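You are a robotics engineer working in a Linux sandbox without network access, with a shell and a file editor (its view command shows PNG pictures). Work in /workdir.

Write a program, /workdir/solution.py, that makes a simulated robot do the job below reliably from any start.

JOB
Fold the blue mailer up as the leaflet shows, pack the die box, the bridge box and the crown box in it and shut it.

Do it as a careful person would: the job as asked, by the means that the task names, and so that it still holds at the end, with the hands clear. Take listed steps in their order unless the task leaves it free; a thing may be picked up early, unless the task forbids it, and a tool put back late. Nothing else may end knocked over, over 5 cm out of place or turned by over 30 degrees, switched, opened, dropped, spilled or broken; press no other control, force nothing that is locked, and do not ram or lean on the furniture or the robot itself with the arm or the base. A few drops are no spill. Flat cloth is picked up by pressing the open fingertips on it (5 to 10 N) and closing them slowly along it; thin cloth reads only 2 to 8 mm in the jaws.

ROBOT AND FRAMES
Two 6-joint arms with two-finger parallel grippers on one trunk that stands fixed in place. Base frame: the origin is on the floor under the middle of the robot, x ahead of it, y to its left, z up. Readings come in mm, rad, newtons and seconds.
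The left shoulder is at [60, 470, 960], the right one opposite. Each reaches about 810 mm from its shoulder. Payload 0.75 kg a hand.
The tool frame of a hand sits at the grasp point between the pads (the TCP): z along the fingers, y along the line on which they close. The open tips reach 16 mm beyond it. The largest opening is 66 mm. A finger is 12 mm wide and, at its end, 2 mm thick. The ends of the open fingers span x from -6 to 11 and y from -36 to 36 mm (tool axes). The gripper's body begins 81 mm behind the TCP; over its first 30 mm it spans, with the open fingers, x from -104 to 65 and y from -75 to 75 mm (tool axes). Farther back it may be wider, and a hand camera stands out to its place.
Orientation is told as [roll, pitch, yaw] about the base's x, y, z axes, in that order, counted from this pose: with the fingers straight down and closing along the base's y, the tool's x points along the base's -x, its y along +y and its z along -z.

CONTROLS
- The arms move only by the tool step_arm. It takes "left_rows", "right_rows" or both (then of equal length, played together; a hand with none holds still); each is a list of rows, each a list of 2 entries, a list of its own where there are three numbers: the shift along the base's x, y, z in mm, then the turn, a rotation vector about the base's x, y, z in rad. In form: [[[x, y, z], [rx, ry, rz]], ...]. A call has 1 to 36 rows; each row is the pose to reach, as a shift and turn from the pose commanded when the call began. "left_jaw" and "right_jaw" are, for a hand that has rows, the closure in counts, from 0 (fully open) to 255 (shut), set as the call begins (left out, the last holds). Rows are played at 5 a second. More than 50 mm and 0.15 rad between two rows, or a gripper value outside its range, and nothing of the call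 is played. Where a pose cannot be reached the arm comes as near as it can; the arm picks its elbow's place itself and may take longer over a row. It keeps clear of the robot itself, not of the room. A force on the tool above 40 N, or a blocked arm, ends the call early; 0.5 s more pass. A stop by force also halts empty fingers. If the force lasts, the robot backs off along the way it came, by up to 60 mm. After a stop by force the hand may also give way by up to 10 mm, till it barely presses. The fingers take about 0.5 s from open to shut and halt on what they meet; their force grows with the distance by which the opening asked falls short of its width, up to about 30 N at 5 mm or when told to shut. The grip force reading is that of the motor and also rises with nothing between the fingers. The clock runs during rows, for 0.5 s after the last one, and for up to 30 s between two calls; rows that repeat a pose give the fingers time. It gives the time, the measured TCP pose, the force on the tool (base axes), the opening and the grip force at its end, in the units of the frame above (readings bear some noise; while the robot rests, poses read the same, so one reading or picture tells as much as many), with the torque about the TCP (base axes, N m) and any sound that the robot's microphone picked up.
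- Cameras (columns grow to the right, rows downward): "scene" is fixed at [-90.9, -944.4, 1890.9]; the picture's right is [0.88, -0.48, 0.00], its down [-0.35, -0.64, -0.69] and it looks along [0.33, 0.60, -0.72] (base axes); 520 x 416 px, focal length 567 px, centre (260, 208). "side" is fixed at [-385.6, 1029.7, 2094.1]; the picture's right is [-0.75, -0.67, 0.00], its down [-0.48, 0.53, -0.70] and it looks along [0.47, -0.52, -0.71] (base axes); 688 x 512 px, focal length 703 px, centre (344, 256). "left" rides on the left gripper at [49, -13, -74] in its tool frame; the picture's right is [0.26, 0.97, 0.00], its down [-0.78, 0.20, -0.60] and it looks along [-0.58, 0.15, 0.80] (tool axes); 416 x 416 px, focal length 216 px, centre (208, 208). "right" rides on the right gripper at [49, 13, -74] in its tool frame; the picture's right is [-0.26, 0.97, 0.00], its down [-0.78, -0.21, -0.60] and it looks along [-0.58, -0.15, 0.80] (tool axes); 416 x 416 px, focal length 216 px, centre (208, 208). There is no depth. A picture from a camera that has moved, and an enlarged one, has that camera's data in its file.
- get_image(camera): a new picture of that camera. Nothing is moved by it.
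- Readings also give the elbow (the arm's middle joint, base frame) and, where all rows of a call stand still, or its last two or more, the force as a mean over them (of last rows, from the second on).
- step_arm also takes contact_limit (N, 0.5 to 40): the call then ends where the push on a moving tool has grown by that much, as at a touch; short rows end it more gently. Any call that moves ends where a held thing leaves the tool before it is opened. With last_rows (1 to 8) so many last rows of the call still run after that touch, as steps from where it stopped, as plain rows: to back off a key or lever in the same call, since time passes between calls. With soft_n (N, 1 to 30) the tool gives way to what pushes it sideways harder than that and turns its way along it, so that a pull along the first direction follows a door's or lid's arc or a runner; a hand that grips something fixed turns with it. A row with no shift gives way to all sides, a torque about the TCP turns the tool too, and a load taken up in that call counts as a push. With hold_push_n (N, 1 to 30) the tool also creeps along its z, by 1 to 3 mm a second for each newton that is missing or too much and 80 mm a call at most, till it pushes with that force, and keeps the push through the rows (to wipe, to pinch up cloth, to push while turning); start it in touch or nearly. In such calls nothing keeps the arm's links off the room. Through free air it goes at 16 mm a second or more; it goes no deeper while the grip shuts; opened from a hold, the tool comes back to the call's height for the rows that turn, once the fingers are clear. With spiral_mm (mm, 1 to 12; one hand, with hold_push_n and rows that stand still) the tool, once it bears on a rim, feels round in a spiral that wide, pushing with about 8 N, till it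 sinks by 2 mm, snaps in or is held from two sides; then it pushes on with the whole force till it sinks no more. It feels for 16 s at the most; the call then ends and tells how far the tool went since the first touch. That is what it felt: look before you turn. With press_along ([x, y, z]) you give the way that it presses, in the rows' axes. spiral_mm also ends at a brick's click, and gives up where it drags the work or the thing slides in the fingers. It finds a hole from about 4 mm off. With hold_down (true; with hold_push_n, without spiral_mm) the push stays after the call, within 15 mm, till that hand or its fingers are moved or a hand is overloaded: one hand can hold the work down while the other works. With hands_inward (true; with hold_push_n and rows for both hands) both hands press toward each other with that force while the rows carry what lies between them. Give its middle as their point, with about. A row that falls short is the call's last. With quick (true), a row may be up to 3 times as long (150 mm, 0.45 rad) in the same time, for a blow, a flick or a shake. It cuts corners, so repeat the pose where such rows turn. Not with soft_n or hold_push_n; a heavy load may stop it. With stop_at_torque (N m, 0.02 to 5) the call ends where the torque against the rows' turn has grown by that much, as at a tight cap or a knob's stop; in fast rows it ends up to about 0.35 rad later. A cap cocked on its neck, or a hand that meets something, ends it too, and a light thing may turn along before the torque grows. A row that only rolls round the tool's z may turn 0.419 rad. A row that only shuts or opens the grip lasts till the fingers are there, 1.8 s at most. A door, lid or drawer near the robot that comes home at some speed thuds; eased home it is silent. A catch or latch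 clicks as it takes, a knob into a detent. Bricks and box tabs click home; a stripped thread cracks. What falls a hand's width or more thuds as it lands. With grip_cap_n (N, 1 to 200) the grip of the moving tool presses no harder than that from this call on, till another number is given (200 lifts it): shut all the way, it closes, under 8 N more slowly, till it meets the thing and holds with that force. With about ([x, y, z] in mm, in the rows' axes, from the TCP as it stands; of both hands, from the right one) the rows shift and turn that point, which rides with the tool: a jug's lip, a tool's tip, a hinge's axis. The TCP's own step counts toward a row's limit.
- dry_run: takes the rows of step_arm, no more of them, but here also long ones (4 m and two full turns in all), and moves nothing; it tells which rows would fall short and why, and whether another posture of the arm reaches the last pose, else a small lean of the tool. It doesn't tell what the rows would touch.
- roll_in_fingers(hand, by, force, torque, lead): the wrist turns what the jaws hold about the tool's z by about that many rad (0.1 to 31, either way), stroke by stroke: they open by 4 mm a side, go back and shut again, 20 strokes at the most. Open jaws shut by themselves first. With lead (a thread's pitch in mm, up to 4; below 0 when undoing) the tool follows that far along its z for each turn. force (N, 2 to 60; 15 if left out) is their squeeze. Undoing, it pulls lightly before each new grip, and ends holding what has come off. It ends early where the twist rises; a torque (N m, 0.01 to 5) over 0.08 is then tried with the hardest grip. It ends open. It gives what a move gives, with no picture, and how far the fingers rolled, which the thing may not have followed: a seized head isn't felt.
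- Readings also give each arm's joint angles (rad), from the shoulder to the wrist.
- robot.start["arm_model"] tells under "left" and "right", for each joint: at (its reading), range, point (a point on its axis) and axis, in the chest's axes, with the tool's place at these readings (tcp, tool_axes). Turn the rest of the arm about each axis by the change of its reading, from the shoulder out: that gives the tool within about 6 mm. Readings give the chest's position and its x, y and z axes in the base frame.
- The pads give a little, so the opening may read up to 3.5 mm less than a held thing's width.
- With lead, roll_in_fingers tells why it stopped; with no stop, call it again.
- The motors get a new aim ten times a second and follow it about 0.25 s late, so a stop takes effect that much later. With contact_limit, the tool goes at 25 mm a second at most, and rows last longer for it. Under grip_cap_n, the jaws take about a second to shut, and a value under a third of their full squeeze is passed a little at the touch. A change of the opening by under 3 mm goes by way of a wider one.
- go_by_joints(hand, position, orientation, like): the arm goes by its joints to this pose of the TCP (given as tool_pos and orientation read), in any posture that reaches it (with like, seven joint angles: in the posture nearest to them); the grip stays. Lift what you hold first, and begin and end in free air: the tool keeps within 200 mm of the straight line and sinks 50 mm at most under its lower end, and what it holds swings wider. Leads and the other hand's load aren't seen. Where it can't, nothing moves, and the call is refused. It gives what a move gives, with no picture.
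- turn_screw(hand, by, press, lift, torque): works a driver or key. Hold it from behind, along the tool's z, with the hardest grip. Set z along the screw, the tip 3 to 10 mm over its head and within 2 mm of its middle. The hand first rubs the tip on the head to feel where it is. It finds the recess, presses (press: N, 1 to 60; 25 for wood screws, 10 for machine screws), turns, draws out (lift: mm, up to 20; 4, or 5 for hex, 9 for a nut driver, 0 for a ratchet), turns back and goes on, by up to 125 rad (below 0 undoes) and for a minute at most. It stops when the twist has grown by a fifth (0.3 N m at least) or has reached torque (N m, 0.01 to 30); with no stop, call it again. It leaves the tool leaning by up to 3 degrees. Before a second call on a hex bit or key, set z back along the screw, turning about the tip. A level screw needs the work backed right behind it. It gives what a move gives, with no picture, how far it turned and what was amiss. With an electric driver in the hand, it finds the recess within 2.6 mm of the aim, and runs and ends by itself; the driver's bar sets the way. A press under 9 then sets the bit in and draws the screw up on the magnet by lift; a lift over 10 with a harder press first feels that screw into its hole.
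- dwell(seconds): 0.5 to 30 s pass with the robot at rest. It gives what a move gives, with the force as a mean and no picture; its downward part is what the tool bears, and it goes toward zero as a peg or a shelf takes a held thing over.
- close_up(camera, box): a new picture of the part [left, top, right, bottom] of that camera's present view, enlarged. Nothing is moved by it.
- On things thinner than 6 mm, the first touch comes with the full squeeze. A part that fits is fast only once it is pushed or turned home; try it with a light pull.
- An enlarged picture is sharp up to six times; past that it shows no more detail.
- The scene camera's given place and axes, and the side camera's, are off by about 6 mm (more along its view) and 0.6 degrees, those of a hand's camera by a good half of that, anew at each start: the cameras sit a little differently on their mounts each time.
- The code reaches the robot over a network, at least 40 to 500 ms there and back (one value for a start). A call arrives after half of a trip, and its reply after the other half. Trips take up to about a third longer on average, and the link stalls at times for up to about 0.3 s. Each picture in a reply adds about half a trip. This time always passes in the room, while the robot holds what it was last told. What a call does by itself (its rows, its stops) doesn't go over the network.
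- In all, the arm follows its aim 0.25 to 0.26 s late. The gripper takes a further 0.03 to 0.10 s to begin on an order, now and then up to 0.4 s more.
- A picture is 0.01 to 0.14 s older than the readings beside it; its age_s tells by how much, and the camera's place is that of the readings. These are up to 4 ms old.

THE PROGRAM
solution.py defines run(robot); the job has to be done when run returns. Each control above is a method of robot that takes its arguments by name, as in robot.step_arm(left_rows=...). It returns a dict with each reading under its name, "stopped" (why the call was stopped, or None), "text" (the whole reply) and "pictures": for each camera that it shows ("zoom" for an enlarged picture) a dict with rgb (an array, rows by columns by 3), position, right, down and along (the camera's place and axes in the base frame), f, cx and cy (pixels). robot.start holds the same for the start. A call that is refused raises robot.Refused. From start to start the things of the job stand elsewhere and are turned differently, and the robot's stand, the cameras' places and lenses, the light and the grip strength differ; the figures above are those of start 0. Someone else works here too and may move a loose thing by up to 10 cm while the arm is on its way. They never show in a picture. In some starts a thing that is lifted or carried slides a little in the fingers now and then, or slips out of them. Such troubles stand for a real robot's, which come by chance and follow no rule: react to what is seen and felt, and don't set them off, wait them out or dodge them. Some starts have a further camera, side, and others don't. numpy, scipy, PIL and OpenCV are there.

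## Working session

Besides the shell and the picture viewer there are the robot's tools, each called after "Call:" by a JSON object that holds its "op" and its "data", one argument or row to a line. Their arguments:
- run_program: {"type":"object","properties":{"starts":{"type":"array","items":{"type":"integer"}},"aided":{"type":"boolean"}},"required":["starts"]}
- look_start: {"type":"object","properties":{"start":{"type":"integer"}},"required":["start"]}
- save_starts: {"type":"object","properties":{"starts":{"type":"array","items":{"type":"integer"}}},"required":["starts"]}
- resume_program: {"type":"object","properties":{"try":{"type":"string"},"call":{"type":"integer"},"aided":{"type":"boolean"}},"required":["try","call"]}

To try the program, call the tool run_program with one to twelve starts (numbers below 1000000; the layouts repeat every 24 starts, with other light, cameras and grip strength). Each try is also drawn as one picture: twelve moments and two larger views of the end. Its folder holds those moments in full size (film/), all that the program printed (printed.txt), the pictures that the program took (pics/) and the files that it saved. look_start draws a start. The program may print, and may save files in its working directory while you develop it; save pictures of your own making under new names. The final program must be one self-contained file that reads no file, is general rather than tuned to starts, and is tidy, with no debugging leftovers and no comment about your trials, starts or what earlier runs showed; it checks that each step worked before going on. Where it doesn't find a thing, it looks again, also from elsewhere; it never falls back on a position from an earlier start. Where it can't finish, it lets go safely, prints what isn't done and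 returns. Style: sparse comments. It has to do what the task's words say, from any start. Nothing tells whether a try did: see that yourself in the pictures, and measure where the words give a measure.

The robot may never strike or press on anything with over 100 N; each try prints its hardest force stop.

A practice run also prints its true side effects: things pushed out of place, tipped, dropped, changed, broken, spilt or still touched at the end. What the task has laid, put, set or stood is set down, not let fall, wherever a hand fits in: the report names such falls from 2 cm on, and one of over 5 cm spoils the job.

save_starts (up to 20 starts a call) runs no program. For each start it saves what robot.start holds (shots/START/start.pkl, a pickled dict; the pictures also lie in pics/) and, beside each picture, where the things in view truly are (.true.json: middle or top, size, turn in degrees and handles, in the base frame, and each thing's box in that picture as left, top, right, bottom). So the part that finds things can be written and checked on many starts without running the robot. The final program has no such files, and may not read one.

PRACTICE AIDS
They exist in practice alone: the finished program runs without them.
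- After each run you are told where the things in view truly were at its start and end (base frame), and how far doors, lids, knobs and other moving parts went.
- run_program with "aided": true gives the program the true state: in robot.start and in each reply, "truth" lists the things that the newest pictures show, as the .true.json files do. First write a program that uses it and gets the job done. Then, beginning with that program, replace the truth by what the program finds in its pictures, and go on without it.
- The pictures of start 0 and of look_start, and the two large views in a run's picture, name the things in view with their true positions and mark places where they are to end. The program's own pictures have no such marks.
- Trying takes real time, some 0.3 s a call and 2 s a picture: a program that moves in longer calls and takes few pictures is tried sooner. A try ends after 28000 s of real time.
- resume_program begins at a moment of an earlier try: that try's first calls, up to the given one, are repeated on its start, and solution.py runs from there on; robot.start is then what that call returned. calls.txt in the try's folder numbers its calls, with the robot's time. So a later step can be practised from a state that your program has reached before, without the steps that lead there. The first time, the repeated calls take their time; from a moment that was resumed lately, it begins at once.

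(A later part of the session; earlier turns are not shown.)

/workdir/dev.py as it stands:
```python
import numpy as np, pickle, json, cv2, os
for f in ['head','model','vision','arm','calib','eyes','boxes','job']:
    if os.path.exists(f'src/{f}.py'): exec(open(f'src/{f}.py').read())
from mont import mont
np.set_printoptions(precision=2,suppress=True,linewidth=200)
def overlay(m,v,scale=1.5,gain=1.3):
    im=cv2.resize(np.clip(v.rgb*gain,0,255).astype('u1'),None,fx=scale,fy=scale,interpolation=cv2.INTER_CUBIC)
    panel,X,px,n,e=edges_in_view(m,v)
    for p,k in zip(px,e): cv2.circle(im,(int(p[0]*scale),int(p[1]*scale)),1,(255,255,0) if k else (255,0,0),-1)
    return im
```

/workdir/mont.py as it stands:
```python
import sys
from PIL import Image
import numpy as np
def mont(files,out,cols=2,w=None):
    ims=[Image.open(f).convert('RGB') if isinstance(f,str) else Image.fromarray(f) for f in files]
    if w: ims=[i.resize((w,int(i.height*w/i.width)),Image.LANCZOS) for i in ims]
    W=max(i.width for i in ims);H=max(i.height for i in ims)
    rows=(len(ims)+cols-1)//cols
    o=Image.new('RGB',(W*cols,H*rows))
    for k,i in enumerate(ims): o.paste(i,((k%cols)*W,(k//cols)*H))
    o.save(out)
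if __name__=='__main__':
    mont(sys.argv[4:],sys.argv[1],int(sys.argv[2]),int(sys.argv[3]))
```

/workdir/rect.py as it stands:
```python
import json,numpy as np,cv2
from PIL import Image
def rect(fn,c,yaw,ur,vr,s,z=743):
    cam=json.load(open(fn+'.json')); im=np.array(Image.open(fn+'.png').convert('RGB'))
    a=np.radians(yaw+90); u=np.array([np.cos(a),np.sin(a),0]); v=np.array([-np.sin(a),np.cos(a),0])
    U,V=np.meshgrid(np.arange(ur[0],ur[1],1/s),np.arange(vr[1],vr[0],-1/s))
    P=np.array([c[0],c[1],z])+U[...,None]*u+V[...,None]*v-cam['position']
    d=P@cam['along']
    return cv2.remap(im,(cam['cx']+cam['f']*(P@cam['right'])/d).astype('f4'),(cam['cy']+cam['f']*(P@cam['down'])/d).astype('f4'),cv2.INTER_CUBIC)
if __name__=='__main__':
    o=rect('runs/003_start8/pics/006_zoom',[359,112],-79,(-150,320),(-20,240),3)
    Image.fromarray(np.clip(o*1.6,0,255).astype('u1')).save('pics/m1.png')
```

```bash
cd /workdir && cat src/job.py src/x_dev.py src/e8.py mk.py mock.py
```

```text
# ---------------------------------------------------------------- reaching
def behind(p, R, push, width=OPEN):
    """The hand's pose that puts the end of the rear finger, as seen along push, at p."""
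    return p + R[:, 1] * np.sign(R[:, 1] @ push) * (width / 2 + 1), R


def sole(R):
    """How far a fingertip's lowest corner lies under its middle."""
    return (5 * abs(R[2, 0]) + 1.1 * abs(R[2, 1])) * UP


def leaning(push, back=(0,), aside=(0,)):
    """Tool axes that close along push, with their rank: leaning back and to the left by these angles, best first."""
    level = np.cross(UP, push)
    return [(abs(a - back[0]) + abs(b - aside[0]), turn(-np.radians(a) * level) @ turn(-np.radians(b) * push)
             @ pointing(bearing(push), 90, roll)) for a in back for b in aside for roll in (90, -90)]


ANY_SIDE = (0, 10, -10, 20, -20, 30, -30, 38, -38)


class Reacher(Watcher):
    def other(self, arm):
        return self.right if arm is self.left else self.left

    def clear(self, arm, poses):
        """Are these poses in reach, with the hand's body off the table, the robot and the card?"""
        if arm.room(poses) < 0:
            return False
        body = np.concatenate([p + BODY @ R.T for p, R in poses])
        p, R = self.other(arm).aim
        if cdist(body, np.vstack([p + BODY @ R.T, p - 30 * R[:, 2]])).min() < 35 or body[:, 2].min() < TABLE + 8:
            return False
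        if ((body[:, 0] < 205) & (body[:, 2] < 848)).any():
            return False
        for i, (R, p) in enumerate(zip(*self.mailer.frames())):
            local = (body - p) @ R
            if ((np.abs(local[:, 2]) < 6) & _inside(i, local[:, :2], 6)).any():
                return False
        return True

    def facing(self, arm, path, options):
        """The best-ranked tool axes for which the poses path(axes) are clear."""
        now = arm.aim[1]
        for _, R in sorted(options, key=lambda option: option[0] + np.linalg.norm(rotvec(option[1] @ now.T))):
            if self.clear(arm, path(R)):
                return R
        raise Trouble(f'the {arm.name} arm cannot get to {np.round(path(now)[0][0])}')

    def over(self, p, R, height):
        return np.r_[p[:2], max(p[2], TABLE + height)], R

    def travel(self, arm, p, R, height, **options):
        """Up to this height over the table, across, and down to the pose."""
        self.move({arm: [self.over(*arm.aim, height), self.over(p, R, height), (p, R)]}, **options)

    def hold(self, arm, p, force, work, height=40, width=40):
        """Presses both fingertips on p, leaving room over the points where the other hand will work."""
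        column = np.concatenate([np.array(work) + z * UP for z in (60, 110, 160)])
        options = []
        for aside in (-30, -15, 0, 15, 30):
            for dip in range(40, 90, 5):
                R = pointing(bearing(p - arm.shoulder) + aside, dip)
                room = min(cdist(p + BODY @ R.T, column).min(), 110)
                options.append((abs(aside) / 3 + abs(dip - 55) - room, R))
        R = self.facing(arm, lambda R: [(p, R)], options)
        p = p + sole(R)
        self.let_go(arm, rise=0)
        self.travel(arm, p + 8 * UP, R, height, jaws={arm: width})
        self.move({arm: [(p, R), (p, R, -force * UP)]}, speed=40)

    def let_go(self, arm, rise=30):
        p, R = arm.aim
        if arm.force.any() or rise:
            self.move({arm: [(p, R), (p + rise * UP, R)]})


# ---------------------------------------------------------------- folding
class Folder(Reacher):
    def heading(self, degrees=0):
        return np.degrees(self.mailer.yaw) + degrees

    def arc(self, name, u, v, degrees, w=0.0):
        """Where a point of the flat blank would be with that panel's crease at this angle."""
        m = self.mailer.copy()
        m[name] = degrees
        return m.on(name, u, v, w)

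    def outward(self, name):
        return self.mailer.R @ np.cross(UP, AXIS[INDEX[name]])

    def pusher(self, arm, name, u, v, back, angles):
        """Tool axes for pushing a panel by this point through these angles."""
        push = -self.outward(name)
        points = [self.arc(name, u, v, a) for a in angles]
        return self.facing(arm, lambda R: [behind(p, R, push) for p in points], leaning(push, back, ANY_SIDE))

    def lift_edge(self, arm, name, u, v, back, height=40):
        """Presses one fingertip against a flat panel's edge and carries that up by friction."""
        R = self.pusher(arm, name, u, v, back, (0, 40, 80))
        out, edge = self.outward(name), self.mailer.at(u, v, -CARD / 2) + sole(R)
        push = unit((self.other(arm).p - edge) * [1, 1, 0])
        self.travel(arm, *behind(edge + 7 * out + 8 * UP, R, -out), height, jaws={arm: OPEN})
        self.settle(arm)
        path = [(edge + 7 * out, -UP), (edge, 2 * push - UP), (edge, 7 * push - 2 * UP)]
        self.move({arm: [(*behind(p, R, -out), f) for p, f in path]}, speed=35)
        give = (arm.p - arm.aim[0]) @ out * out
        self.show('in', arm)
        pushes = ((4, 7), (10, 7), (20, 7), (30, 6), (40, 5), (50, 4), (60, 3), (70, 2), (80, 0))
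        path = [(self.arc(name, u, v, a) + sole(R) + give * (give @ out < 0), n * push) for a, n in pushes]
        path += [(path[-1][0] + 10 * out + 18 * UP, 0 * UP), (path[-1][0] + 30 * out + 18 * UP, 0 * UP)]
        self.move({arm: [(*behind(p, R, -out), f) for p, f in path]}, speed=70)

    def sweep(self, arm, name, u, v, back, most, depth=14):
        """Pushes a raised panel over by its edge with one finger behind it, and lets it come back."""
        R = self.pusher(arm, name, u, v, back, (20, 90, most))
        out = self.outward(name)
        hinge = self.mailer.on(name, *np.where(AXIS[INDEX[name]][:2], (u, v), PIVOT[INDEX[name]][:2]))
        along = unit(R[:, 2] - np.cross(UP, out) * (R[:, 2] @ np.cross(UP, out)))

        def tip(angle):
            inward = unit(hinge - self.arc(name, u, v, angle))
            under = along @ out > inward @ out
            return self.arc(name, u, v, angle, -2.5) + depth * (along if under else inward) + sole(R)

        start = max(18, self.mailer[name] - 15)
        self.travel(arm, *behind(tip(start) + 3 * out, R, -out), 70, jaws={arm: OPEN})
        path = [tip(a) for a in np.r_[np.linspace(start, most, 14), most, most, np.linspace(most, 75, 6)]]
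        self.move({arm: [behind(p, R, -out) for p in path + [path[-1] + 35 * UP]]}, speed=80)
import pickle
from PIL import Image
np.set_printoptions(precision=1, suppress=True, linewidth=200)
class Dev:
    n = 0
    calls = 0
    def call(self, control, **a):
        r = super().call(control, **a)
        self.calls += 1
        if 'truth' in r: self.now = {t['name']: t for t in r['truth']}
        if 't' in r: self.t = r['t']
        if 'left_tool_pos' in r: self.last = r
        if r.get('stopped') or 'click' in r.get('text', '') or 'thud' in r.get('text', '') or 'sound' in r:
            print('   !!', r.get('stopped'), r.get('sound'), [l for l in r['text'].split('\n') if 'click' in l or 'thud' in l][:2])
        return r
    def facing(self, arm, *a, **k):
        try: R = super().facing(arm, *a, **k)
        except Trouble:
            for c, R in sorted(a[1], key=lambda o: o[0])[:10]:
                poses = a[0](R); body = np.concatenate([p + BODY @ R.T for p, R in poses]); p, Ro = self.other(arm).aim
                print(f'      z{R[:, 2] @ self.mailer.R} x{R[:, 0] @ self.mailer.R} room {arm.room(poses):.2f} hands {cdist(body, p + BODY @ Ro.T).min():.0f} low {body[:, 2].min():.0f} plat {np.min(body[body[:, 2] < 848, 0], initial=999):.0f}')
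            raise
        print(f'     {arm.name} z{np.round(R[:, 2] @ self.mailer.R, 2).tolist()} x{R[:, 0] @ self.mailer.R}')
        return R
    def show(self, tag='', *arms):
        print(f'{tag} #{self.calls} t{self.t:.0f}', *[f"{a.name[0]} at{self.mailer.local(a.p)} e{(a.p - a.aim[0]) @ self.mailer.R} F{np.round(np.array(self.last[a.name + '_ft_force']) @ self.mailer.R)} w{a.width}" for a in arms or self.arms])
    def ang(self, tag='', thr=0.9):
        now = getattr(self, 'now', {})
        m = now.get('blue mailer', {})
        ab = lambda n: ''.join(w[0] for w in n.split()[2:]) + ('' if len(n.split()) > 3 else n.split()[-1][1:])
        print('  ', tag, m.get('centre'), m.get('yaw'), m.get('tilt'), ' '.join(f"{ab(n)}={t['now']:.0f}" for n, t in sorted(now.items()) if 'now' in t and abs(t['now']) > thr))
    def snap(self, tag, centre=None, radius=200, cams=None):
        for name in cams or self.fixed:
            v = self.fixed_view(name, self.mailer.at(20, 0, 50) if centre is None else centre, radius) if name in self.fixed else self.hand_view(getattr(self, name))
            self.keep(v.rgb, f'{tag}_{name}')
            self.ang(tag + ' ' + name)
    def keep(self, rgb, name):
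        Image.fromarray(rgb).save(f'z{self.n:02d}_{name}.png'); self.n += 1
    def store(self, tag):
        self.snapshots = getattr(self, 'snapshots', {})
        for v in self.fixed.values():
            for k in ('rgb', 'blue', 'tint', 'dark'): v.__dict__.pop(k, None)
        d = {k: v for k, v in self.__dict__.items() if k not in ('robot', 'snapshots', 'arms', 'left', 'right', 'fixed', 'mailer', 'last', 'now')}
        d.update(_arms=[a.__dict__ for a in self.arms], _fixed={k: v.__dict__ for k, v in self.fixed.items()}, _mailer=self.mailer.__dict__)
        pickle.dump(d, open(f'state_{tag}.pkl', 'wb'))
        print(f'== state {tag} after call {self.calls}, t {self.t:.0f}')
    def restore(self, robot, blob):
        import base64, zlib
        d = pickle.loads(zlib.decompress(base64.b64decode(blob)))
        def make(cls, dd):
            o = cls.__new__(cls); o.__dict__.update(dd); return o
        self.left, self.right = self.arms = [make(Arm, a) for a in d.pop('_arms')]
        self.fixed = {k: make(View, v) for k, v in d.pop('_fixed').items()}
        self.mailer = make(Mailer, d.pop('_mailer'))
        self.__dict__.update(d); self.robot = robot; self.last = robot.start
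        return self
    TRUE = {'front': 'front wall', 'back': 'back wall', 'lid': 'lid', 'tuck': 'tuck flap', 'front_ear': 'front ear', 'back_ear': 'back ear', 'wing': 'lid wing', 'outer': 'outer wall', 'top': 'wall top', 'inner': 'inner wall'}
    def true_name(self, n):
        return 'blue mailer ' + (self.TRUE[n] if isinstance(n, str) else ('left ' if n[1] > 0 else 'right ') + self.TRUE[n[0]])
    def peek(self, tag, centre=None, radius=220, hands=None, save=True, expect=None):
        m = self.mailer; T = {}; views = {}
        for name in list(self.fixed) + [a.name for a in (self.arms if hands is None else hands)]:
            views[name] = self.fixed_view(name, m.at(30, 0, 50) if centre is None else centre, radius) if name in self.fixed else self.hand_view(getattr(self, name))
            T.update(self.now)
        self.now = T; before = m.copy()
        for n in NAMES[1:]:
            t = T.get(self.true_name(n))
            if t: m[n] = t['now']
        t = T.get('blue mailer')
        if t:
            if not hasattr(self, 'bias'): self.bias = (m.p - t['centre'], m.yaw - np.radians(t['yaw']))
            m.p, m.R = np.r_[(t['centre'] + self.bias[0])[:2], 741.5], turn([0, 0, np.radians(t['yaw']) + self.bias[1]])
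        if save:
            pickle.dump(dict(tag=tag, truth=T, before=before.__dict__, mailer=m.copy().__dict__, arms=[(a.q, a.offset, a.width) for a in self.arms],
                             views={k: {j: x for j, x in v.__dict__.items() if j not in ('blue', 'tint', 'dark')} for k, v in views.items()}), open(f'v{self.n:02d}_{tag}.pkl', 'wb'))
            H = 416
            self.keep(np.hstack([cv2.resize(v.rgb, (v.width * H // v.height, H)) for v in views.values()]), tag)
        fit(m, list(views.values()), unsure(1.5, 0.7, creases=0.5), reaches=(4, 3, 2, 1.5))
        self.ang(tag); self.T = T
class X(Dev, Folder):
    def quick(self, tag, arm):
        self.call('get_image', camera=arm.name); R = arm.R; o = self.other(arm)
        y = R[:, 1] * np.sign(R[:, 1] @ self.mailer.R[:, 0])
        tip = self.mailer.local(arm.p - 34 * y - sole(R)); t = self.now.get('blue mailer', {}); w = self.now.get('blue mailer front wall', {})
        print(tag, f"t{self.t:.1f} tip{tip} hold{self.mailer.local(o.p)} fw {w.get('now')} z_edge {65 * sin(w.get('now', 0)) - 1.5:.1f} piv {w.get('pivot')} ax {w.get('axis')} F{np.round(np.array(self.last[arm.name + '_ft_force']) @ self.mailer.R)}")
    def lift2(self, arm, name, u, v, back, height=70, n=7, angles=()):
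        R = self.pusher(arm, name, u, v, back, (0, 20, 40))
        out, edge = self.outward(name), self.mailer.at(u, v, -CARD / 2) + sole(R)
        push = unit((self.other(arm).p - edge) * [1, 1, 0])
        self.travel(arm, *behind(edge + 6 * out + 8 * UP, R, -out), height, jaws={arm: OPEN})
        self.settle(arm)
        self.move({arm: [behind(edge + 6 * out - 2 * UP, R, -out)]}, speed=30); self.quick('touch', arm)
        up = ((arm.p - arm.aim[0])[2] - 2) * UP
        low = edge + up + 0.7 * UP
        self.move({arm: [(*behind(p, R, -out), f * push) for p, f in ((low + 5 * out, 0), (low, 1), (low, 4), (low, n))]}, speed=30); self.quick('in', arm)
        for a in angles:
            self.move({arm: [(*behind(self.arc(name, u, v, a) + sole(R), R, -out), n * push)]}, speed=80); self.quick(str(a), arm)
            if a == 10:
                self.call('dwell', seconds=1.5); self.quick('wait', arm)
            if a > 8 and self.now.get('blue mailer front wall', {}).get('now', 0) < 0.3 * a: break
        p, R = arm.aim
        self.move({arm: [(p + 10 * out + 18 * UP, R), (p + 25 * out + 30 * UP, R)]}); self.quick('off', arm)
def run(robot):
    b = X.__new__(X).restore(robot, BLOB)
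    m = b.mailer; L, Rr = b.arms; b.peek('0', hands=[], save=False)
    b.move({L: [(m.at(-20, 60, 150), L.aim[1])]}); b.hold(Rr, m.at(25, -115, 1.5), 26, [m.at(-10, -40, 0)]); b.show('hold', Rr)
    b.peek('0', hands=[], save=False)
    b.lift2(L, 'front', -121.5, -72, (8,), angles=(3, 6, 10, 14, 18, 22, 28, 36)); b.peek('lifted', hands=[], save=False)
import sys,base64,zlib,os
# mk.py exp [state.pkl] : builds solution.py for an experiment
parts=[p for p in ['head','model','vision','arm','calib','eyes','boxes','job'] if os.path.exists(f'src/{p}.py')]
s=''.join(open(f'src/{p}.py').read().rstrip('\n')+'\n\n\n' for p in parts+['x_dev',sys.argv[1]])
if len(sys.argv)>2: s+='BLOB = %r\n'%base64.b64encode(zlib.compress(open(sys.argv[2],'rb').read())).decode()
else: s+='BLOB = None\n'
open('solution.py','w').write(s); compile(s,'s','exec')
# kinematic mock: python mock.py  -> runs solution.py with a perfect robot; reports limits, keep-outs, hand clearances
import numpy as np, pickle, sys, os, io, contextlib
src=open('solution.py').read(); G={'__name__':'sol'}; exec(compile(src,'solution.py','exec'),G)
from scipy.spatial.transform import Rotation
turn=G['turn']; TD=G['TOOL_DOWN']
def hand_points(w):
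    P=[]
    for s in (1,-1):
        for z in (0,10,20,35,50,68):
            for x in (-1,0,1):
                for y in (w/2+.1*z, w/2+2.2+.43*z): P.append((x*(5+.345*z),s*y,-z))
    for y in np.linspace(-78,78,7):
        for x in (-22,22):
            for z in (97,127): P.append((x,y,-z))
    for y in (-20,20):
        for z in (82,110): P.append((62,y,-z))
        for z in (116,161):
            for x in (-58,-108): P.append((x,y,-z))
    for z in (160,200,240):
        for x in (-30,30):
            for y in (-30,30): P.append((x,y,-z))
    return np.array(P,float)
class Mock:
    class Refused(Exception): pass
    def __init__(s): s.start=pickle.load(open('shots/22/start.pkl','rb')); s.t=0; s.b=None; s.cmd={}; s.w={'left':66,'right':66}; s.said=set()
    def warn(s,k,m):
        key=(k,s.b.calls)
        if key not in s.said: s.said.add(key); print('   MOCK call',s.b.calls+1,m)
    def q(s,arm,pose):
        return arm.joints(pose[0]+pose[1]@G['TIP'],pose[1])+arm.offset
    def check(s):
        pts={}
        for a in s.b.arms:
            q=a.goal if a.force.any() else s.q(a,s.cmd.get(a.name,a.sent)); p,R=a.pose(q); pts[a]=P=p+hand_points(s.w[a.name])@R.T
            if (q<a.LOW-.04).any() or (q>a.HIGH+.04).any(): s.warn('lim'+a.name,f'{a.name} joint limit {q.round(2)}')
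            pr,Rr=a.tool(q); Pr=pr+(hand_points(66)+G['TIP'])@Rr.T
            if ((Pr[:,0]<205)&(Pr[:,2]<848)).any(): s.warn('plat'+a.name,f'{a.name} platform {p.round()}')
            n=len(hand_points(0))-(7*4+12+12)
            if P[n:,2].min()<742: s.warn('tab'+a.name,f'{a.name} body on table {P[n:,2].min():.0f}')
            m=s.b.mailer; Rs,ps=m.frames()
            for i,name in enumerate(G['NAMES']):
                l=(P[n:]-ps[i])@Rs[i]
                if ((abs(l[:,2])<5)&G['_inside'](i,l[:,:2],5)).any(): s.warn('hit'+a.name+str(name),f'{a.name} body near {name}')
        d=np.linalg.norm(pts[s.b.left][:,None]-pts[s.b.right],axis=2).min()
        if d<22: s.warn('hands',f'hands {d:.0f} apart')
    def reply(s):
        r={'stopped':None,'text':'','t':s.t}
        for a in s.b.arms:
            q=s.q(a,s.cmd.get(a.name,a.sent)) if s.raw.get(a.name) else a.goal; k=-a.side; p,R=a.tool(q)
            r.update({a.name+'_joint angles':np.insert(q*[k,1,1,k,1,k],2,0),a.name+'_grip_width':s.w[a.name],a.name+'_tool_pos':p,a.name+'_orientation':Rotation.from_matrix(R@TD).as_euler('xyz'),a.name+'_ft_force':np.zeros(3),a.name+'_grasp_force':0})
        return r
    def step_arm(s,**k):
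        s.raw={}; base={a.name:a.sent for a in s.b.arms}
        for n in s.w:
            if n+'_jaw' in k: s.w[n]=float(np.interp(k[n+'_jaw'],[0,40,80,160,200,240,255],[66,56,45,25,14,4,0]))
        for i in range(max(len(k.get(n+'_rows',[])) for n in s.w)):
            for n in s.w:
                if n+'_rows' in k: d,r=k[n+'_rows'][i]; s.cmd[n]=(base[n][0]+d,turn(r)@base[n][1])
            s.check(); s.t+=.2
        s.t+=.8; return s.reply()
    def go_by_joints(s,hand,position,orientation,like):
        s.cmd[hand]=(np.array(position),Rotation.from_euler('xyz',orientation).as_matrix()@TD); s.raw={hand:1}; s.t+=3; return s.reply()
    def get_image(s,camera): return {}
    def dwell(s,seconds): s.raw={}; s.t+=seconds; return s.reply()
robot=Mock()
restore=G['Dev'].restore
def r2(self,rb,blob):
    restore(self,rb,blob); robot.b=self; robot.w={a.name:a.width for a in self.arms}; return self
G['Dev'].restore=r2
def peek(self,tag,*a,expect=None,**k):
    for n,v in (expect or {}).items(): self.mailer[n]=v
    print('  peek',tag,'t',round(robot.t))
G['Dev'].peek=peek; G['Dev'].store=lambda *a:None; G['Dev'].snap=lambda *a,**k:None
G['run'](robot)
```

```bash
cd /workdir && cat src/vision.py src/calib.py src/eyes.py
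```

```text
# ---------------------------------------------------------------- seeing the mailer
class View:
    """A picture, its camera's pose, and how unsure that pose is (6 x 6: shift, turn)."""

    def __init__(self, picture):
        self.rgb = np.asarray(picture['rgb'])
        self.f, self.cx, self.cy = picture['f'], picture['cx'], picture['cy']
        self.p = np.array(picture['position'], float)
        axes = np.column_stack([picture['right'], picture['down'], picture['along']])
        self.R = Rotation.from_matrix(axes).as_matrix()
        self.cov = np.diag([6.0] * 3 + [0.01] * 3) ** 2
        self.height, self.width = self.rgb.shape[:2]
        r, g, b = cv2.GaussianBlur(self.rgb.astype(np.float32), (0, 0), 0.7).transpose(2, 0, 1)
        plain = (b < 1.1 * r) & (b > 0.6 * r) & (g > 45)
        ratio = np.median(b[plain] / r[plain]) if plain.sum() > 500 else 0.85
        self.blue = b - ratio * r
        self.tint = self.blue / (b + 8) * np.clip((b - 1.02 * g) / (0.12 * b + 1), 0, 1)
        self.dark = ((self.tint < 0.2) & (g < 0.55 * np.percentile(g, 85))).astype(np.float32)

    def project(self, X):
        c = (X - self.p) @ self.R
        depth = np.maximum(c[..., 2], 1e-3)
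        return np.stack([self.cx + self.f * c[..., 0] / depth, self.cy + self.f * c[..., 1] / depth], -1), c

    def ray(self, x, y):
        x, y = np.asarray(x, float), np.asarray(y, float)
        return np.stack([(x - self.cx) / self.f, (y - self.cy) / self.f, np.ones_like(x)], -1) @ self.R.T

    def on_plane(self, x, y, z):
        d = self.ray(x, y)
        return self.p + d * ((z - self.p[2]) / d[..., 2])[..., None]

    def within(self, px, border=2):
        return ((px[..., 0] > border) & (px[..., 0] < self.width - border)
                & (px[..., 1] > border) & (px[..., 1] < self.height - border))

    def sample(self, image, px):
        px = (px - 0.5).astype(np.float32)
        shape = px.shape[:-1]
        px = px.reshape(shape[0], -1, 2)
        out = cv2.remap(image, px, None, cv2.INTER_LINEAR, borderMode=cv2.BORDER_REPLICATE)
        return out.reshape(shape + image.shape[2:])


def cast(frames, eye, X, own):
    """For sight lines to the points X: is another panel in front of them, is one behind."""
    Rs, ps = frames
    front = np.zeros(len(X), bool)
    behind = np.zeros(len(X), bool)
    length = np.linalg.norm(X - eye, axis=1)
    for i in range(len(NAMES)):
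        e = (eye - ps[i]) @ Rs[i]
        d = (X - eye) @ Rs[i]
        t = (np.sign(e[2]) * CARD / 2 - e[2]) / np.where(np.abs(d[:, 2]) < 1e-6, 1e-6, d[:, 2])
        uv = e[:2] + d[:, :2] * t[:, None]
        gap = (t - 1) * length
        other = (own != i) & (t > 0)
        front |= other & (gap < -1.0) & _inside(i, uv, 1.0)
        behind |= other & (gap > 1.0) & _inside(i, uv, 1.5)
    return front, behind


def edges_in_view(mailer, view, frames=None):
    """The edge samples that this view should show: panel, place, pixel, outward normal, card behind."""
    Rs, ps = frames = frames or mailer.frames()
    panel, crease = EDGES[:, 0].astype(int), EDGES[:, 5].astype(int)
    R = Rs[panel]
    X = ps[panel] + np.einsum('nij,nj->ni', R[:, :, :2], EDGES[:, 1:3])
    sight = view.p - X
    facing = (sight * R[:, :, 2]).sum(1) / np.linalg.norm(sight, axis=1)
    X = X + np.sign(facing)[:, None] * R[:, :, 2] * CARD / 2
    out = np.einsum('nij,nj->ni', R[:, :, :2], EDGES[:, 3:5])
    px, c = view.project(X)
    folded = (crease == 0) | ((np.abs(mailer.angle[crease]) > 0.8) & (facing < 0))
    keep = np.flatnonzero(folded & (np.abs(facing) > 0.12) & (c[:, 2] > 30) & view.within(px))
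    front, behind = cast(frames, view.p, X[keep], panel[keep])
    keep, behind = keep[~front], behind[~front]
    X, px, out = X[keep], px[keep], out[keep]
    along = view.project(X + 0.5 * np.cross(R[keep, :, 2], out))[0] - px
    normal = along[:, ::-1] * [1, -1] / (np.linalg.norm(along, axis=1)[:, None] + 1e-9)
    normal *= np.sign(((view.project(X + 0.5 * out)[0] - px) * normal).sum(1))[:, None]
    return panel[keep], X, px, normal, behind | (crease[keep] > 0)


def find_edges(view, px, normal, either, reach):
    """Along each normal, the offset in pixels of the likeliest edge of blue card, and its strength."""
    steps = np.arange(-reach - 3, reach + 4.0)
    line = px[:, None] + normal[:, None] * steps[:, None]
    blue, tint = view.sample(view.blue, line), view.sample(view.tint, line)
    drop = (blue[:, 2:-4] - blue[:, 4:-2]) / (np.maximum(blue[:, 1:-5], blue[:, 5:-1]) + 10)
    drop = np.where(either[:, None], np.maximum(drop, -0.7 * drop), drop)
    good = (np.maximum(tint[:, :-6], tint[:, 1:-5]) > 0.25) & view.within(line[:, 3:-3], 1)
    peak = np.zeros_like(good)
    peak[:, 1:-1] = (drop[:, 1:-1] >= drop[:, :-2]) & (drop[:, 1:-1] > drop[:, 2:])
    score = np.minimum(drop, 0.35) * good * peak * np.exp(-0.7 * (steps[3:-3] / reach) ** 2)
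    k = np.clip(score.argmax(1), 1, score.shape[1] - 2)
    n = np.arange(len(k))
    a, b, c = drop[n, k - 1], drop[n, k], drop[n, k + 1]
    offset = steps[3:-3][k] + np.clip(0.5 * (a - c) / np.minimum(a - 2 * b + c, -1e-6), -0.5, 0.5)
    return offset, np.where(score[n, k] > 0.02, np.clip((b - 0.06) / 0.16, 0, 1), 0)


def fit(mailer, views, sigma, reaches=(12, 8, 5, 3, 2, 1.5, 1.5)):
    """Moves the mailer and the views' cameras till the model's edges lie on the pictures' edges.

    sigma: how unsure shift (3), turn (3) and the creases are beforehand. reaches: search widths in mm.
    Returns how unsure they are afterwards; each view gets its cov and the share of edges found."""
    count = 5 + len(NAMES)
    size = count + 6 * len(views)
    prior = np.zeros((size, size))
    prior[:count, :count] = np.diag(1 / np.maximum(sigma, 1e-5) ** 2)
    for k, view in enumerate(views):
        at = slice(count + 6 * k, count + 6 * k + 6)
        prior[at, at] = np.linalg.inv(view.cov)
    moved = np.zeros(size)
    for reach in reaches:
        Rs, ps = frames = mailer.frames()
        axes = np.einsum('nij,nj->ni', Rs, AXIS)[1:]
        pivots = (ps + np.einsum('nij,nj->ni', Rs, PIVOT))[1:]
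        rows, offsets, weights, scales, owners = [], [], [], [], []
        for k, view in enumerate(views):
            panel, X, px, normal, either = edges_in_view(mailer, view, frames)
            view.found, view.expected = np.zeros(len(NAMES)), np.bincount(panel, minlength=len(NAMES))
            if len(X) < 5:
                continue
            c = view.project(X)[1]
            mm = c[:, 2] / view.f
            offset, strength = find_edges(view, px, normal, either, int(np.clip(reach / np.median(mm), 2.5, 40)))
            pull = np.column_stack([normal, -(normal * c[:, :2]).sum(1) / c[:, 2]]) @ view.R.T
            J = np.zeros((len(X), size))
            J[:, :3], J[:, 3:6] = pull, np.cross(X - mailer.p, pull)
            J[:, 6:count] = np.einsum('nji,ni->nj', np.cross(axes, X[:, None] - pivots), pull) * MOVES[panel, 1:]
            J[:, count + 6 * k:count + 6 * k + 6] = -np.hstack([pull, np.cross(X - view.p, pull)])
            rows.append(J)
            offsets.append(offset * mm)
            weights.append(strength / (1.2 ** 2 + mm ** 2))
            scales.append(np.maximum(0.4 * reach, 0.8 * mm))
            owners.append((view, panel, strength))
        if not rows:
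            return np.asarray(sigma)
        J, offset, weight, scale = map(np.concatenate, (rows, offsets, weights, scales))
        step = np.zeros(size)
        for _ in range(4):
            robust = 1 / (1 + ((offset - J @ step) / scale) ** 2) ** 2
            Jw = J * (weight * robust)[:, None]
            H = Jw.T @ J + prior
            step = np.linalg.solve(H, Jw.T @ offset - prior @ moved)
        moved += step
        mailer.p, mailer.R = mailer.p + step[:3], turn(step[3:6]) @ mailer.R
        mailer.angle[1:] += step[6:count]
        for k, view in enumerate(views):
            s = step[count + 6 * k:count + 6 * k + 6]
            view.p, view.R = view.p + s[:3], turn(s[3:]) @ view.R
        for view, panel, strength in owners:
            view.found = np.bincount(panel, (strength > 0.3) * (robust[:len(panel)] > 0.2), len(NAMES))
            robust = robust[len(panel):]
    cov = np.linalg.inv(H)
    for k, view in enumerate(views):
        view.cov_after = cov[count + 6 * k:count + 6 * k + 6, count + 6 * k:count + 6 * k + 6]
    return np.sqrt(np.diag(cov)[:count])


def unsure(shift=0.0, yaw=0.0, lift=0.0, tilt=0.0, creases=0.0, **named):
    """The sigma for fit, from mm and degrees."""
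    sigma = np.r_[shift, shift, lift, np.radians([tilt, tilt, yaw]), np.full(len(NAMES) - 1, np.radians(creases))]
    for i, name in enumerate(NAMES):
        kind = name if isinstance(name, str) else name[0]
        if kind in named:
            sigma[5 + i] = np.radians(named[kind])
    return sigma
def locate(mailer, views, yaws, scale=4.0):
    """Searches the whole table for the mailer's silhouette; gives the best match and how well it matches."""
    xs, ys = np.arange(-100, 1000, scale), np.arange(-600, 900, scale)
    grid = np.stack(np.broadcast_arrays(xs[:, None], ys, TABLE + CARD), -1)
    maps = []
    for view in views:
        px, c = view.project(grid)
        seen = view.within(px) & (c[..., 2] > 30)
        px = np.clip(px, -5, 2000)
        blue, hidden = view.sample(view.tint, px) > 0.25, view.sample(view.dark, px) > 0.5
        maps.append((seen * np.where(blue, 1, np.where(hidden, -0.1, -1))).astype(np.float32))
    half, best = int(330 / scale), (-1, mailer)
    for yaw in yaws:
        trial = mailer.copy()
        trial.R = turn([0, 0, yaw])
        Rs, ps = trial.frames()
        score, area = 0, 0
        for view, seen in zip(views, maps):
            shape = np.zeros((2 * half + 1, 2 * half + 1), np.uint8)
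            for R, p, outline in zip(Rs, ps, OUTLINE):
                d = p + outline @ R[:, :2].T - view.p
                flat = view.p + d * ((TABLE + CARD - view.p[2]) / np.minimum(d[:, 2:], -20)) - trial.p
                cv2.fillConvexPoly(shape, np.round(flat[:, 1::-1] / scale + half).astype(np.int32), 1)
            rim = cv2.dilate(shape, np.ones((9, 9), np.uint8)) - shape
            score = score + cv2.filter2D(seen, -1, shape.astype(np.float32), borderType=cv2.BORDER_CONSTANT)
            score = score - cv2.filter2D(np.maximum(seen, 0), -1, rim.astype(np.float32), borderType=cv2.BORDER_CONSTANT)
            area += int(shape.sum())
        i, j = np.unravel_index(score.argmax(), score.shape)
        if score[i, j] / area > best[0]:
            trial.p = np.array([xs[i], ys[j], TABLE + CARD / 2])
            best = score[i, j] / area, trial
    return best[1], best[0]


# ---------------------------------------------------------------- calibration
def _finger_edges():
    """Points on the outline of the open fingers, and the way that their edges run, in tool axes."""
    points, ways = [], []
    for s in (1, -1):
        for start, way, steps in (((-1.67, 32.85, 16), (1, 0, 0), np.linspace(1.5, 8.2, 6)),
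                                  ((-1.67, 32.85, 16), (-0.359, 0.097, -1), np.linspace(2, 30, 8)),
                                  ((8.05, 35.03, 16), (0.199, 0.434, -1), np.linspace(2, 30, 8))):
            points += [(start + t * np.array(way)) * [1, s, 1] for t in steps]
            ways += [unit(way) * [1, s, 1]] * len(steps)
    return np.array(points), np.array(ways)


FINGER_POINTS, FINGER_WAYS = _finger_edges()
MOUNT_SIGMA = np.array([4.0] * 3 + [0.005] * 3)
OFFSET_SIGMA = np.array([0.01] * 3 + [0.06] * 3)


def mounted(place, mount):
    return place[0] + mount[:3], turn(mount[3:]) @ place[1]


def finger_errors(views, place):
    """Finds the fingers' outline in a hand's pictures; gives a function from the mount to the misfit."""
    eye = copy.copy(views[0])
    grey = cv2.GaussianBlur(np.max([v.rgb.max(2) for v in views], 0).astype(np.float32), (0, 0), 0.6)
    light = np.minimum(grey, 3 * np.percentile(grey, 10) + 40)

    def outline(mount):
        eye.p, eye.R = mounted(place, mount)
        px = eye.project(FINGER_POINTS)[0]
        along = eye.project(FINGER_POINTS + 0.1 * FINGER_WAYS)[0] - px
        normal = along[:, ::-1] * [1, -1] / np.linalg.norm(along, axis=1)[:, None]
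        inward = eye.project(FINGER_POINTS * [0, 0, 1] + np.sign(FINGER_POINTS) * [0, 36, 0] + [3, 0, -12])[0] - px
        top = np.tile(np.arange(22) >= 14, 2)
        return px, normal * -np.sign(np.where(top, normal[:, 1], (normal * inward).sum(1)))[:, None]

    def misfit(mount):
        px, normal = outline(mount)
        return ((px - seen) * normal).sum(1) / 1.0

    mount = np.zeros(6)
    for reach in (22, 12, 6, 3, 2):
        px, normal = outline(mount)
        steps = np.arange(-reach - 1, reach + 1.1, 0.25)
        profile = eye.sample(light if reach > 3 else grey, px[:, None] + normal[:, None] * steps[:, None])
        rise = profile[:, 8:] - profile[:, :-8]
        rise = np.maximum(rise - 0.7 * rise.max(1, keepdims=True), 0) + 1e-9
        seen = px + normal * (rise @ steps[4:-4] / rise.sum(1))[:, None]
        mount = least_squares(lambda m: np.r_[misfit(m), m / MOUNT_SIGMA], mount, x_scale=MOUNT_SIGMA, loss='soft_l1').x
    return misfit, mount


def adjust(arms, mailer, shots, fingers):
    """Finds the joints' offsets, the cameras' mounts and the blank's place that explain the shots best.

    A shot is an arm, its joint readings, its camera's nominal place and a view fitted to the blank."""
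    roots = [np.linalg.cholesky(np.linalg.inv(view.cov_after + np.diag([0.5] * 3 + [0.002] * 3) ** 2)).T
             for *_, view in shots]
    sigma = np.r_[np.tile(np.r_[OFFSET_SIGMA, MOUNT_SIGMA], 2), 30, 30, 0.1]

    def errors(x):
        own = dict(zip(arms, x[:24].reshape(2, 12)))
        W, shift = turn([0, 0, x[26]]), np.r_[x[24:26], 0]
        out = [x / sigma] + [fingers[arm](own[arm][6:]) for arm in fingers]
        for (arm, q, place, view), root in zip(shots, roots):
            p, R = arm.tool(q + own[arm][:6])
            cp, cR = mounted(place, own[arm][6:])
            out.append(root @ np.r_[mailer.p + shift + W @ (view.p - mailer.p) - p - R @ cp, rotvec(W @ view.R @ (R @ cR).T)])
        return np.concatenate(out)

    start = np.r_[np.concatenate([np.r_[arm.offset, arm.mount] for arm in arms]), 0, 0, 0]
    best = least_squares(errors, start, x_scale=sigma, loss='soft_l1', f_scale=1.5)
    for arm, x in zip(arms, best.x[:24].reshape(2, 12)):
        arm.offset, arm.mount = x[:6], x[6:]
    mailer.p, mailer.R = mailer.p + np.r_[best.x[24:26], 0], turn([0, 0, best.x[26]]) @ mailer.R
    return np.sqrt((best.fun[-6 * len(shots):].reshape(-1, 6) ** 2).mean(1))


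# ---------------------------------------------------------------- looking
GAZE = unit([-0.4, 0, 0.92])
EYE = np.array([46.0, 0, -90])


def bearing(vector):
    return np.degrees(np.arctan2(vector[1], vector[0]))


class Watcher(Body):
    """The robot with its cameras and what it knows of the mailer."""

    def __init__(self, robot):
        super().__init__(robot)
        self.fixed = {name: View(picture) for name, picture in robot.start['pictures'].items()
                      if name in ('scene', 'side')}
        self.trusted = set()
        self.mailer = Mailer(380, 200, 0)

    def hand_view(self, arm):
        picture = self.call('get_image', camera=arm.name)['pictures'][arm.name]
        view = View(picture)
        view.place = arm.camera(picture)
        p, R = arm.tool(arm.q + arm.offset)
        cp, cR = mounted(view.place, arm.mount)
        view.p, view.R = p + R @ cp, R @ cR
        view.cov = np.diag([0.7] * 3 + [0.003] * 3) ** 2
        return view

    def fixed_view(self, name, centre=None, radius=None):
        """A fixed camera's picture, whole or enlarged round a point."""
        known = self.fixed[name]
        if centre is None:
            view = View(self.call('get_image', camera=name)['pictures'][name])
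        else:
            px, c = known.project(centre)
            size = np.array([known.width, known.height])
            half = min(radius * known.f / c[2] / known.height, 0.5) * size
            px = np.clip(px, half, size - half)
            box = [int(k) for k in (*(px - half), *(px + half))]
            view = View(self.call('close_up', camera=name, box=box)['pictures']['zoom'])
        view.p, view.R = known.p.copy(), known.R.copy()
        view.cov = np.diag([1.0] * 3 + [0.0005] * 3) ** 2
        return view

    def viewpoint(self, arm, R, target, distance):
        """A pose with these axes from which the hand's camera sees the target, drawn back till it is in reach."""
        p = target - R @ (EYE + GAZE * distance)
        while arm.joints(p, R)[2] < 0.55:
            p = p + 10 * unit(arm.shoulder + [150, 0, -50] - p)
        return p, R

    def park(self, *arms):
        self.move({arm: [self.parking(arm)] for arm in arms})

    def parking(self, arm):
        return np.array([350, 70 + 480 * arm.side, 930.0]), pointing(-70 * arm.side)

    def find_blank(self):
        for arm in self.arms:
            self.jump(arm, *self.parking(arm))
        self.move({arm: [arm.aim] for arm in self.arms}, jaws={arm: OPEN for arm in self.arms})
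        for y in (None, 400, 250):
            if y:
                self.move({self.left: [((300, y, 1020), pointing(-40))]})
            for views in ([self.fixed_view(name) for name in self.fixed], [self.hand_view(self.left)]):
                self.mailer, score = locate(self.mailer, views, np.radians(np.arange(-180, 180, 6)))
                if score > 0.45:
                    return
        raise Trouble('the blank was not found')

    def align(self, view, shift, twist):
        """Corrects a poorly known camera by the flat blank; tells whether enough of that was seen."""
        m = self.mailer
        seen, _ = locate(m, [view], m.yaw + np.radians([-8, -4, 0, 4, 8]))
        if np.linalg.norm(seen.p - m.p) < 130:
            spin = turn([0, 0, m.yaw - seen.yaw])
            view.p, view.R = m.p + spin @ (view.p - seen.p), spin @ view.R
        view.cov = np.diag([shift] * 3 + [twist] * 3) ** 2
        fit(m, [view], unsure(), reaches=(25, 20, 15, 12, 8, 5, 3, 2, 1.5, 1.5))
        return view.found.sum() > max(100, 0.45 * view.expected.sum())

    def calibrate(self):
        """Pictures of the flat blank from several poses tell where hands and cameras truly are."""
        poses = {self.left: [(-70, 90, 0), (-90, 55, -100), (-110, 75, 0), (-30, 70, 60), (0, 90, 0)],
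                 self.right: [(70, 90, 0), (70, 58, 100), (90, 75, 20), (60, 60, -80), (40, 85, 0)]}
        for attempt in range(3):
            shots, views = [], {arm: [] for arm in self.arms}
            for k in range(5):
                self.move({arm: [self.viewpoint(arm, pointing(*poses[arm][k]),
                                                self.mailer.p + [40, 90 * arm.side, 0], 250 + 30 * attempt)]
                           for arm in self.arms}, rest=1)
                for arm in self.arms:
                    view = self.hand_view(arm)
                    views[arm].append(view)
                    if self.align(view, 25, 0.06):
                        shots.append((arm, arm.q, view.place, view))
            fingers = {}
            for arm in self.arms:
                fingers[arm], arm.mount = finger_errors(views[arm], views[arm][0].place)
            misfit = adjust(self.arms, self.mailer, shots, fingers) if shots else []
            good = [shot[0] for shot, error in zip(shots, misfit) if error < 2]
            print('calibration misfit', np.round(misfit, 1))
            if min(good.count(arm) for arm in self.arms) >= 4:
                break
            self.find_blank()
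        else:
            raise Trouble('the arms could not be calibrated')

    def calibrate_fixed(self):
        for name, known in self.fixed.items():
            view = self.fixed_view(name, self.mailer.at(70, 0, 0), 270)
            if self.align(view, 20, 0.02):
                known.p, known.R = view.p, view.R
                self.trusted.add(name)
```

```bash
cd /workdir && ls; ls runs | tail -32; ls runs/029*; nproc; free -g | head -2
```

```text
cal16.pkl
cal22.pkl
cal4.pkl
dev.py
fing.pkl
geo1.py
mk.py
mock.py
mont.py
pics
rect.py
runs
shots
solution.py
src
start0
t1.py
t10.py
t2.py
t3.py
t4.py
t5.py
t6.py
t7.py
t8.py
t9.py
top.py
003_start8
004_start10
005_start14
006_start0
007_start16
008_start16
009_start16
010_start16
011_start16
012_start16
013_start16
013_start22
013_start4
014_start22
015_start0
015_start22
015_start4
016_start1
016_start4
017_start22
018_start22
019_start22
020_start22
021_start22
022_start22
023_start22
024_start22
025_start22
026_start22
027_start22
028_start22
029_start22
calls.txt
film
film.png
pics
printed.txt
solution.py
2
               total        used        free      shared  buff/cache   available
Mem:               3           0           3           0           0           3
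```

View /workdir/start0/pics/000_scene.png

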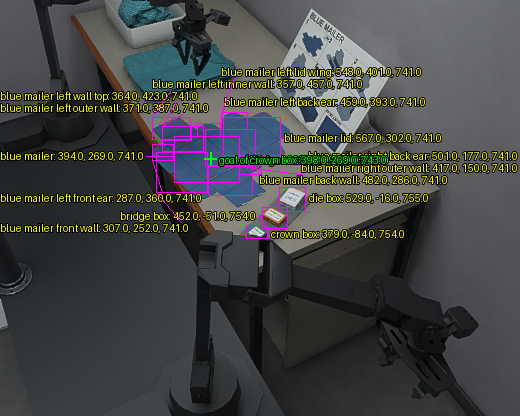

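```bash
cd /workdir && cat t10.py && python t10.py | cut -c1-220; python - <<'E'
import json,glob
T={}
for f in glob.glob('shots/0/pics/*.true.json'):
    d=json.load(open(f))
    for t in (d if isinstance(d,list) else d.get('things',d)):
        T[t['name']]=t
for n,t in T.items():
    if 'mailer ' not in n or 'lid'==n.split()[-1]: print(t)
E
cat top.py | head -40
```

```text
from dev import *
import glob
for s in range(24):
    T={}
    for f in glob.glob(f'shots/{s}/pics/*.true.json'):
        d=json.load(open(f))
        for t in (d if isinstance(d,list) else d['things']): T[t['name']]=t
    m=T['blue mailer']; c=np.array(m['centre'][:2]); yaw=(m['yaw']+90+90)%180-90
    out=f"{s:2d} c={c[0]:.0f},{c[1]:.0f} yaw={yaw:.0f} fx={c[0]-121.5*cos(yaw)+70*abs(sin(yaw)):.0f} "
    for n in ('die box','bridge box','crown box'):
        b=T.get(n)
        if b: p=np.array(b['centre'][:2]); out+=f"| {p[0]:.0f},{p[1]:.0f} y{b['yaw']:.0f} L{np.linalg.norm(p-[60,470]):.0f} R{np.linalg.norm(p-[60,-470]):.0f} "
    print(out, [n for n in T if 'mailer' not in n and 'box' not in n])
 0 c=394,269 yaw=11 fx=288 | 529,-16 y-60 L675 R653 | 452,-51 y-66 L652 R574 | 379,-84 y-72 L639 R501  []
 1 c=328,133 yaw=8 fx=217 | 509,-193 y163 L801 R528 | 542,-114 y157 L757 R599 | 573,-40 y151 L723 R669  []
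 2 c=359,93 yaw=-28 fx=285 | 530,-238 y-118 L850 R524 | 460,-191 y-124 L773 R488 | 393,-147 y-130 L701 R464  []
 3 c=399,325 yaw=24 fx=316 | 606,-81 y-102 L776 R670 | 525,-55 y-108 L701 R623 | 449,-31 y-114 L634 R587  []
 4 c=378,133 yaw=19 fx=286 | 531,-130 y-53 L763 R581 | 458,-174 y-59 L757 R496 | 390,-216 y-65 L761 R416  ['dispatch board']
 5 c=389,149 yaw=9 fx=280 | 626,-119 y-50 L817 R666 | 556,-167 y-56 L807 R581 | 490,-212 y-62 L806 R501  []
 6 c=414,211 yaw=23 fx=330 | 568,-33 y41 L715 R670 | 616,-103 y34 L798 R666 | 661,-169 y28 L877 R672  []
 7 c=403,244 yaw=-14 fx=302 | 592,-89 y-93 L772 R654 | 508,-76 y-99 L706 R597 | 429,-64 y-105 L649 R549  ['dispatch board']
 8 c=359,112 yaw=11 fx=253 | 586,-234 y-56 L879 R577 | 511,-273 y-63 L869 R492 | 440,-310 y-69 L868 R412  []
 9 c=364,79 yaw=26 fx=285 | 528,-155 y-58 L781 R564 | 452,-193 y-64 L770 R480 | 380,-228 y-70 L768 R401  []
10 c=367,187 yaw=5 fx=252 | 488,-231 y112 L821 R490 | 570,-207 y106 L848 R574 | 647,-185 y100 L880 R653  ['dispatch board']
11 c=357,98 yaw=-18 fx=263 | 601,-196 y-76 L858 R606 | 516,-207 y-83 L816 R526 | 437,-217 y-89 L784 R454  []
12 c=376,167 yaw=-39 fx=326 | 616,-217 y-98 L884 R611 | 534,-197 y-104 L818 R547 | 456,-178 y-110 L759 R492  ['dispatch board']
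13 c=358,154 yaw=19 fx=266 | 534,-37 y20 L694 R642 | 555,-119 y14 L769 R607 | 574,-197 y8 L842 R582  ['dispatch board']
14 c=378,189 yaw=-9 fx=269 | 393,-116 y88 L674 R486 | 478,-128 y81 L730 R540 | 557,-139 y75 L786 R597  ['dispatch board']
15 c=378,190 yaw=2 fx=259 | 286,-123 y85 L635 R414 | 370,-139 y79 L683 R453 | 448,-154 y73 L735 R500  ['dispatch board']
16 c=342,73 yaw=-12 fx=238 | 645,-190 y-90 L882 R649 | 560,-182 y-96 L822 R577 | 480,-174 y-102 L769 R514  ['dispatch board']
17 c=410,302 yaw=-21 fx=322 | 439,-157 y96 L733 R492 | 524,-156 y90 L779 R560 | 604,-155 y84 L829 R629  []
18 c=397,198 yaw=22 fx=311 | 341,-181 y91 L709 R403 | 426,-188 y84 L753 R462 | 506,-196 y78 L802 R523  ['dispatch board']
19 c=337,310 yaw=24 fx=254 | 512,-88 y-116 L718 R592 | 440,-42 y-123 L638 R572 | 373,1 y-129 L564 R566  ['dispatch board']
20 c=372,223 yaw=27 fx=296 | 488,-110 y-63 L721 R559 | 408,-140 y-69 L702 R480 | 334,-169 y-75 L695 R407  ['dispatch board']
21 c=340,311 yaw=-25 fx=259 | 536,-99 y-171 L742 R604 | 532,-14 y-178 L676 R656 | 528,66 y176 L618 R712  []
22 c=374,163 yaw=10 fx=267 | 587,-188 y-87 L843 R598 | 502,-183 y-94 L789 R527 | 422,-178 y-100 L742 R465  []
23 c=340,135 yaw=19 fx=248 | 330,-138 y87 L665 R428 | 413,-152 y80 L715 R475 | 492,-165 y74 L768 R529  ['dispatch board']
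{'name': 'blue mailer', 'centre': [394.0, 269.0, 741.0], 'size': [176.0, 113.0, 3.0], 'yaw': -79.0, 'tilt': 0, 'foot_top_z': [740.0, 743.0], 'box': [100, 7, 239, 126]}
{'name': 'die box', 'centre': [529.0, -16.0, 755.0], 'size': [50.0, 62.0, 20.0], 'yaw': -60.0, 'tilt': 0, 'foot_top_z': [745.0, 765.0]}
{'name': 'bridge box', 'centre': [452.0, -51.0, 754.0], 'size': [56.0, 38.0, 18.0], 'yaw': -66.0, 'tilt': 0, 'foot_top_z': [745.0, 763.0]}
{'name': 'crown box', 'centre': [379.0, -84.0, 754.0], 'size': [40.0, 40.0, 18.0], 'yaw': -72.0, 'tilt': 0, 'foot_top_z': [745.0, 763.0]}
{'name': 'blue mailer lid', 'centre': [567.0, 302.0, 741.0], 'moves': 'turns', 'axis': [0.19, -0.98, 0.0], 'pivot': [513.0, 292.0, 741.0], 'now': -0.0, 'shut_open': [90.0, 0.0], 'box': [120, 151, 208, 214]}
import json,numpy as np,cv2
from rect import rect
from mont import mont
ims=[]
for s in range(24):
    best=None
    cs={c:json.load(open(f'shots/{s}/pics/000_{c}.json')) for c in ['scene','side']}
    a=rect(f'shots/{s}/pics/000_scene',[0,0],-90,(150,850),(-400,650),0.33,z=741)
    b=rect(f'shots/{s}/pics/000_side',[0,0],-90,(150,850),(-400,650),0.33,z=741)
    o=np.where((a.astype(int).sum(2)/np.percentile(a.sum(2),90)>b.astype(int).sum(2)/np.percentile(b.sum(2),90)*0.7)[...,None],a,b)
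    o=np.ascontiguousarray(np.rot90(np.clip(o*1.4,0,255).astype('u1')))
    cv2.putText(o,str(s),(5,20),0,0.6,(255,255,0),2)
    cv2.circle(o,(int(650*.33),int((850-350)*.33)),2,(255,0,0),-1)
    ims.append(o)
mont(ims,'pics/m1.png',4)
```

```bash
cd /workdir && python top.py && python -c "
from PIL import Image; print(Image.open('pics/m1.png').size)"
```

```text
(1388, 1386)
```

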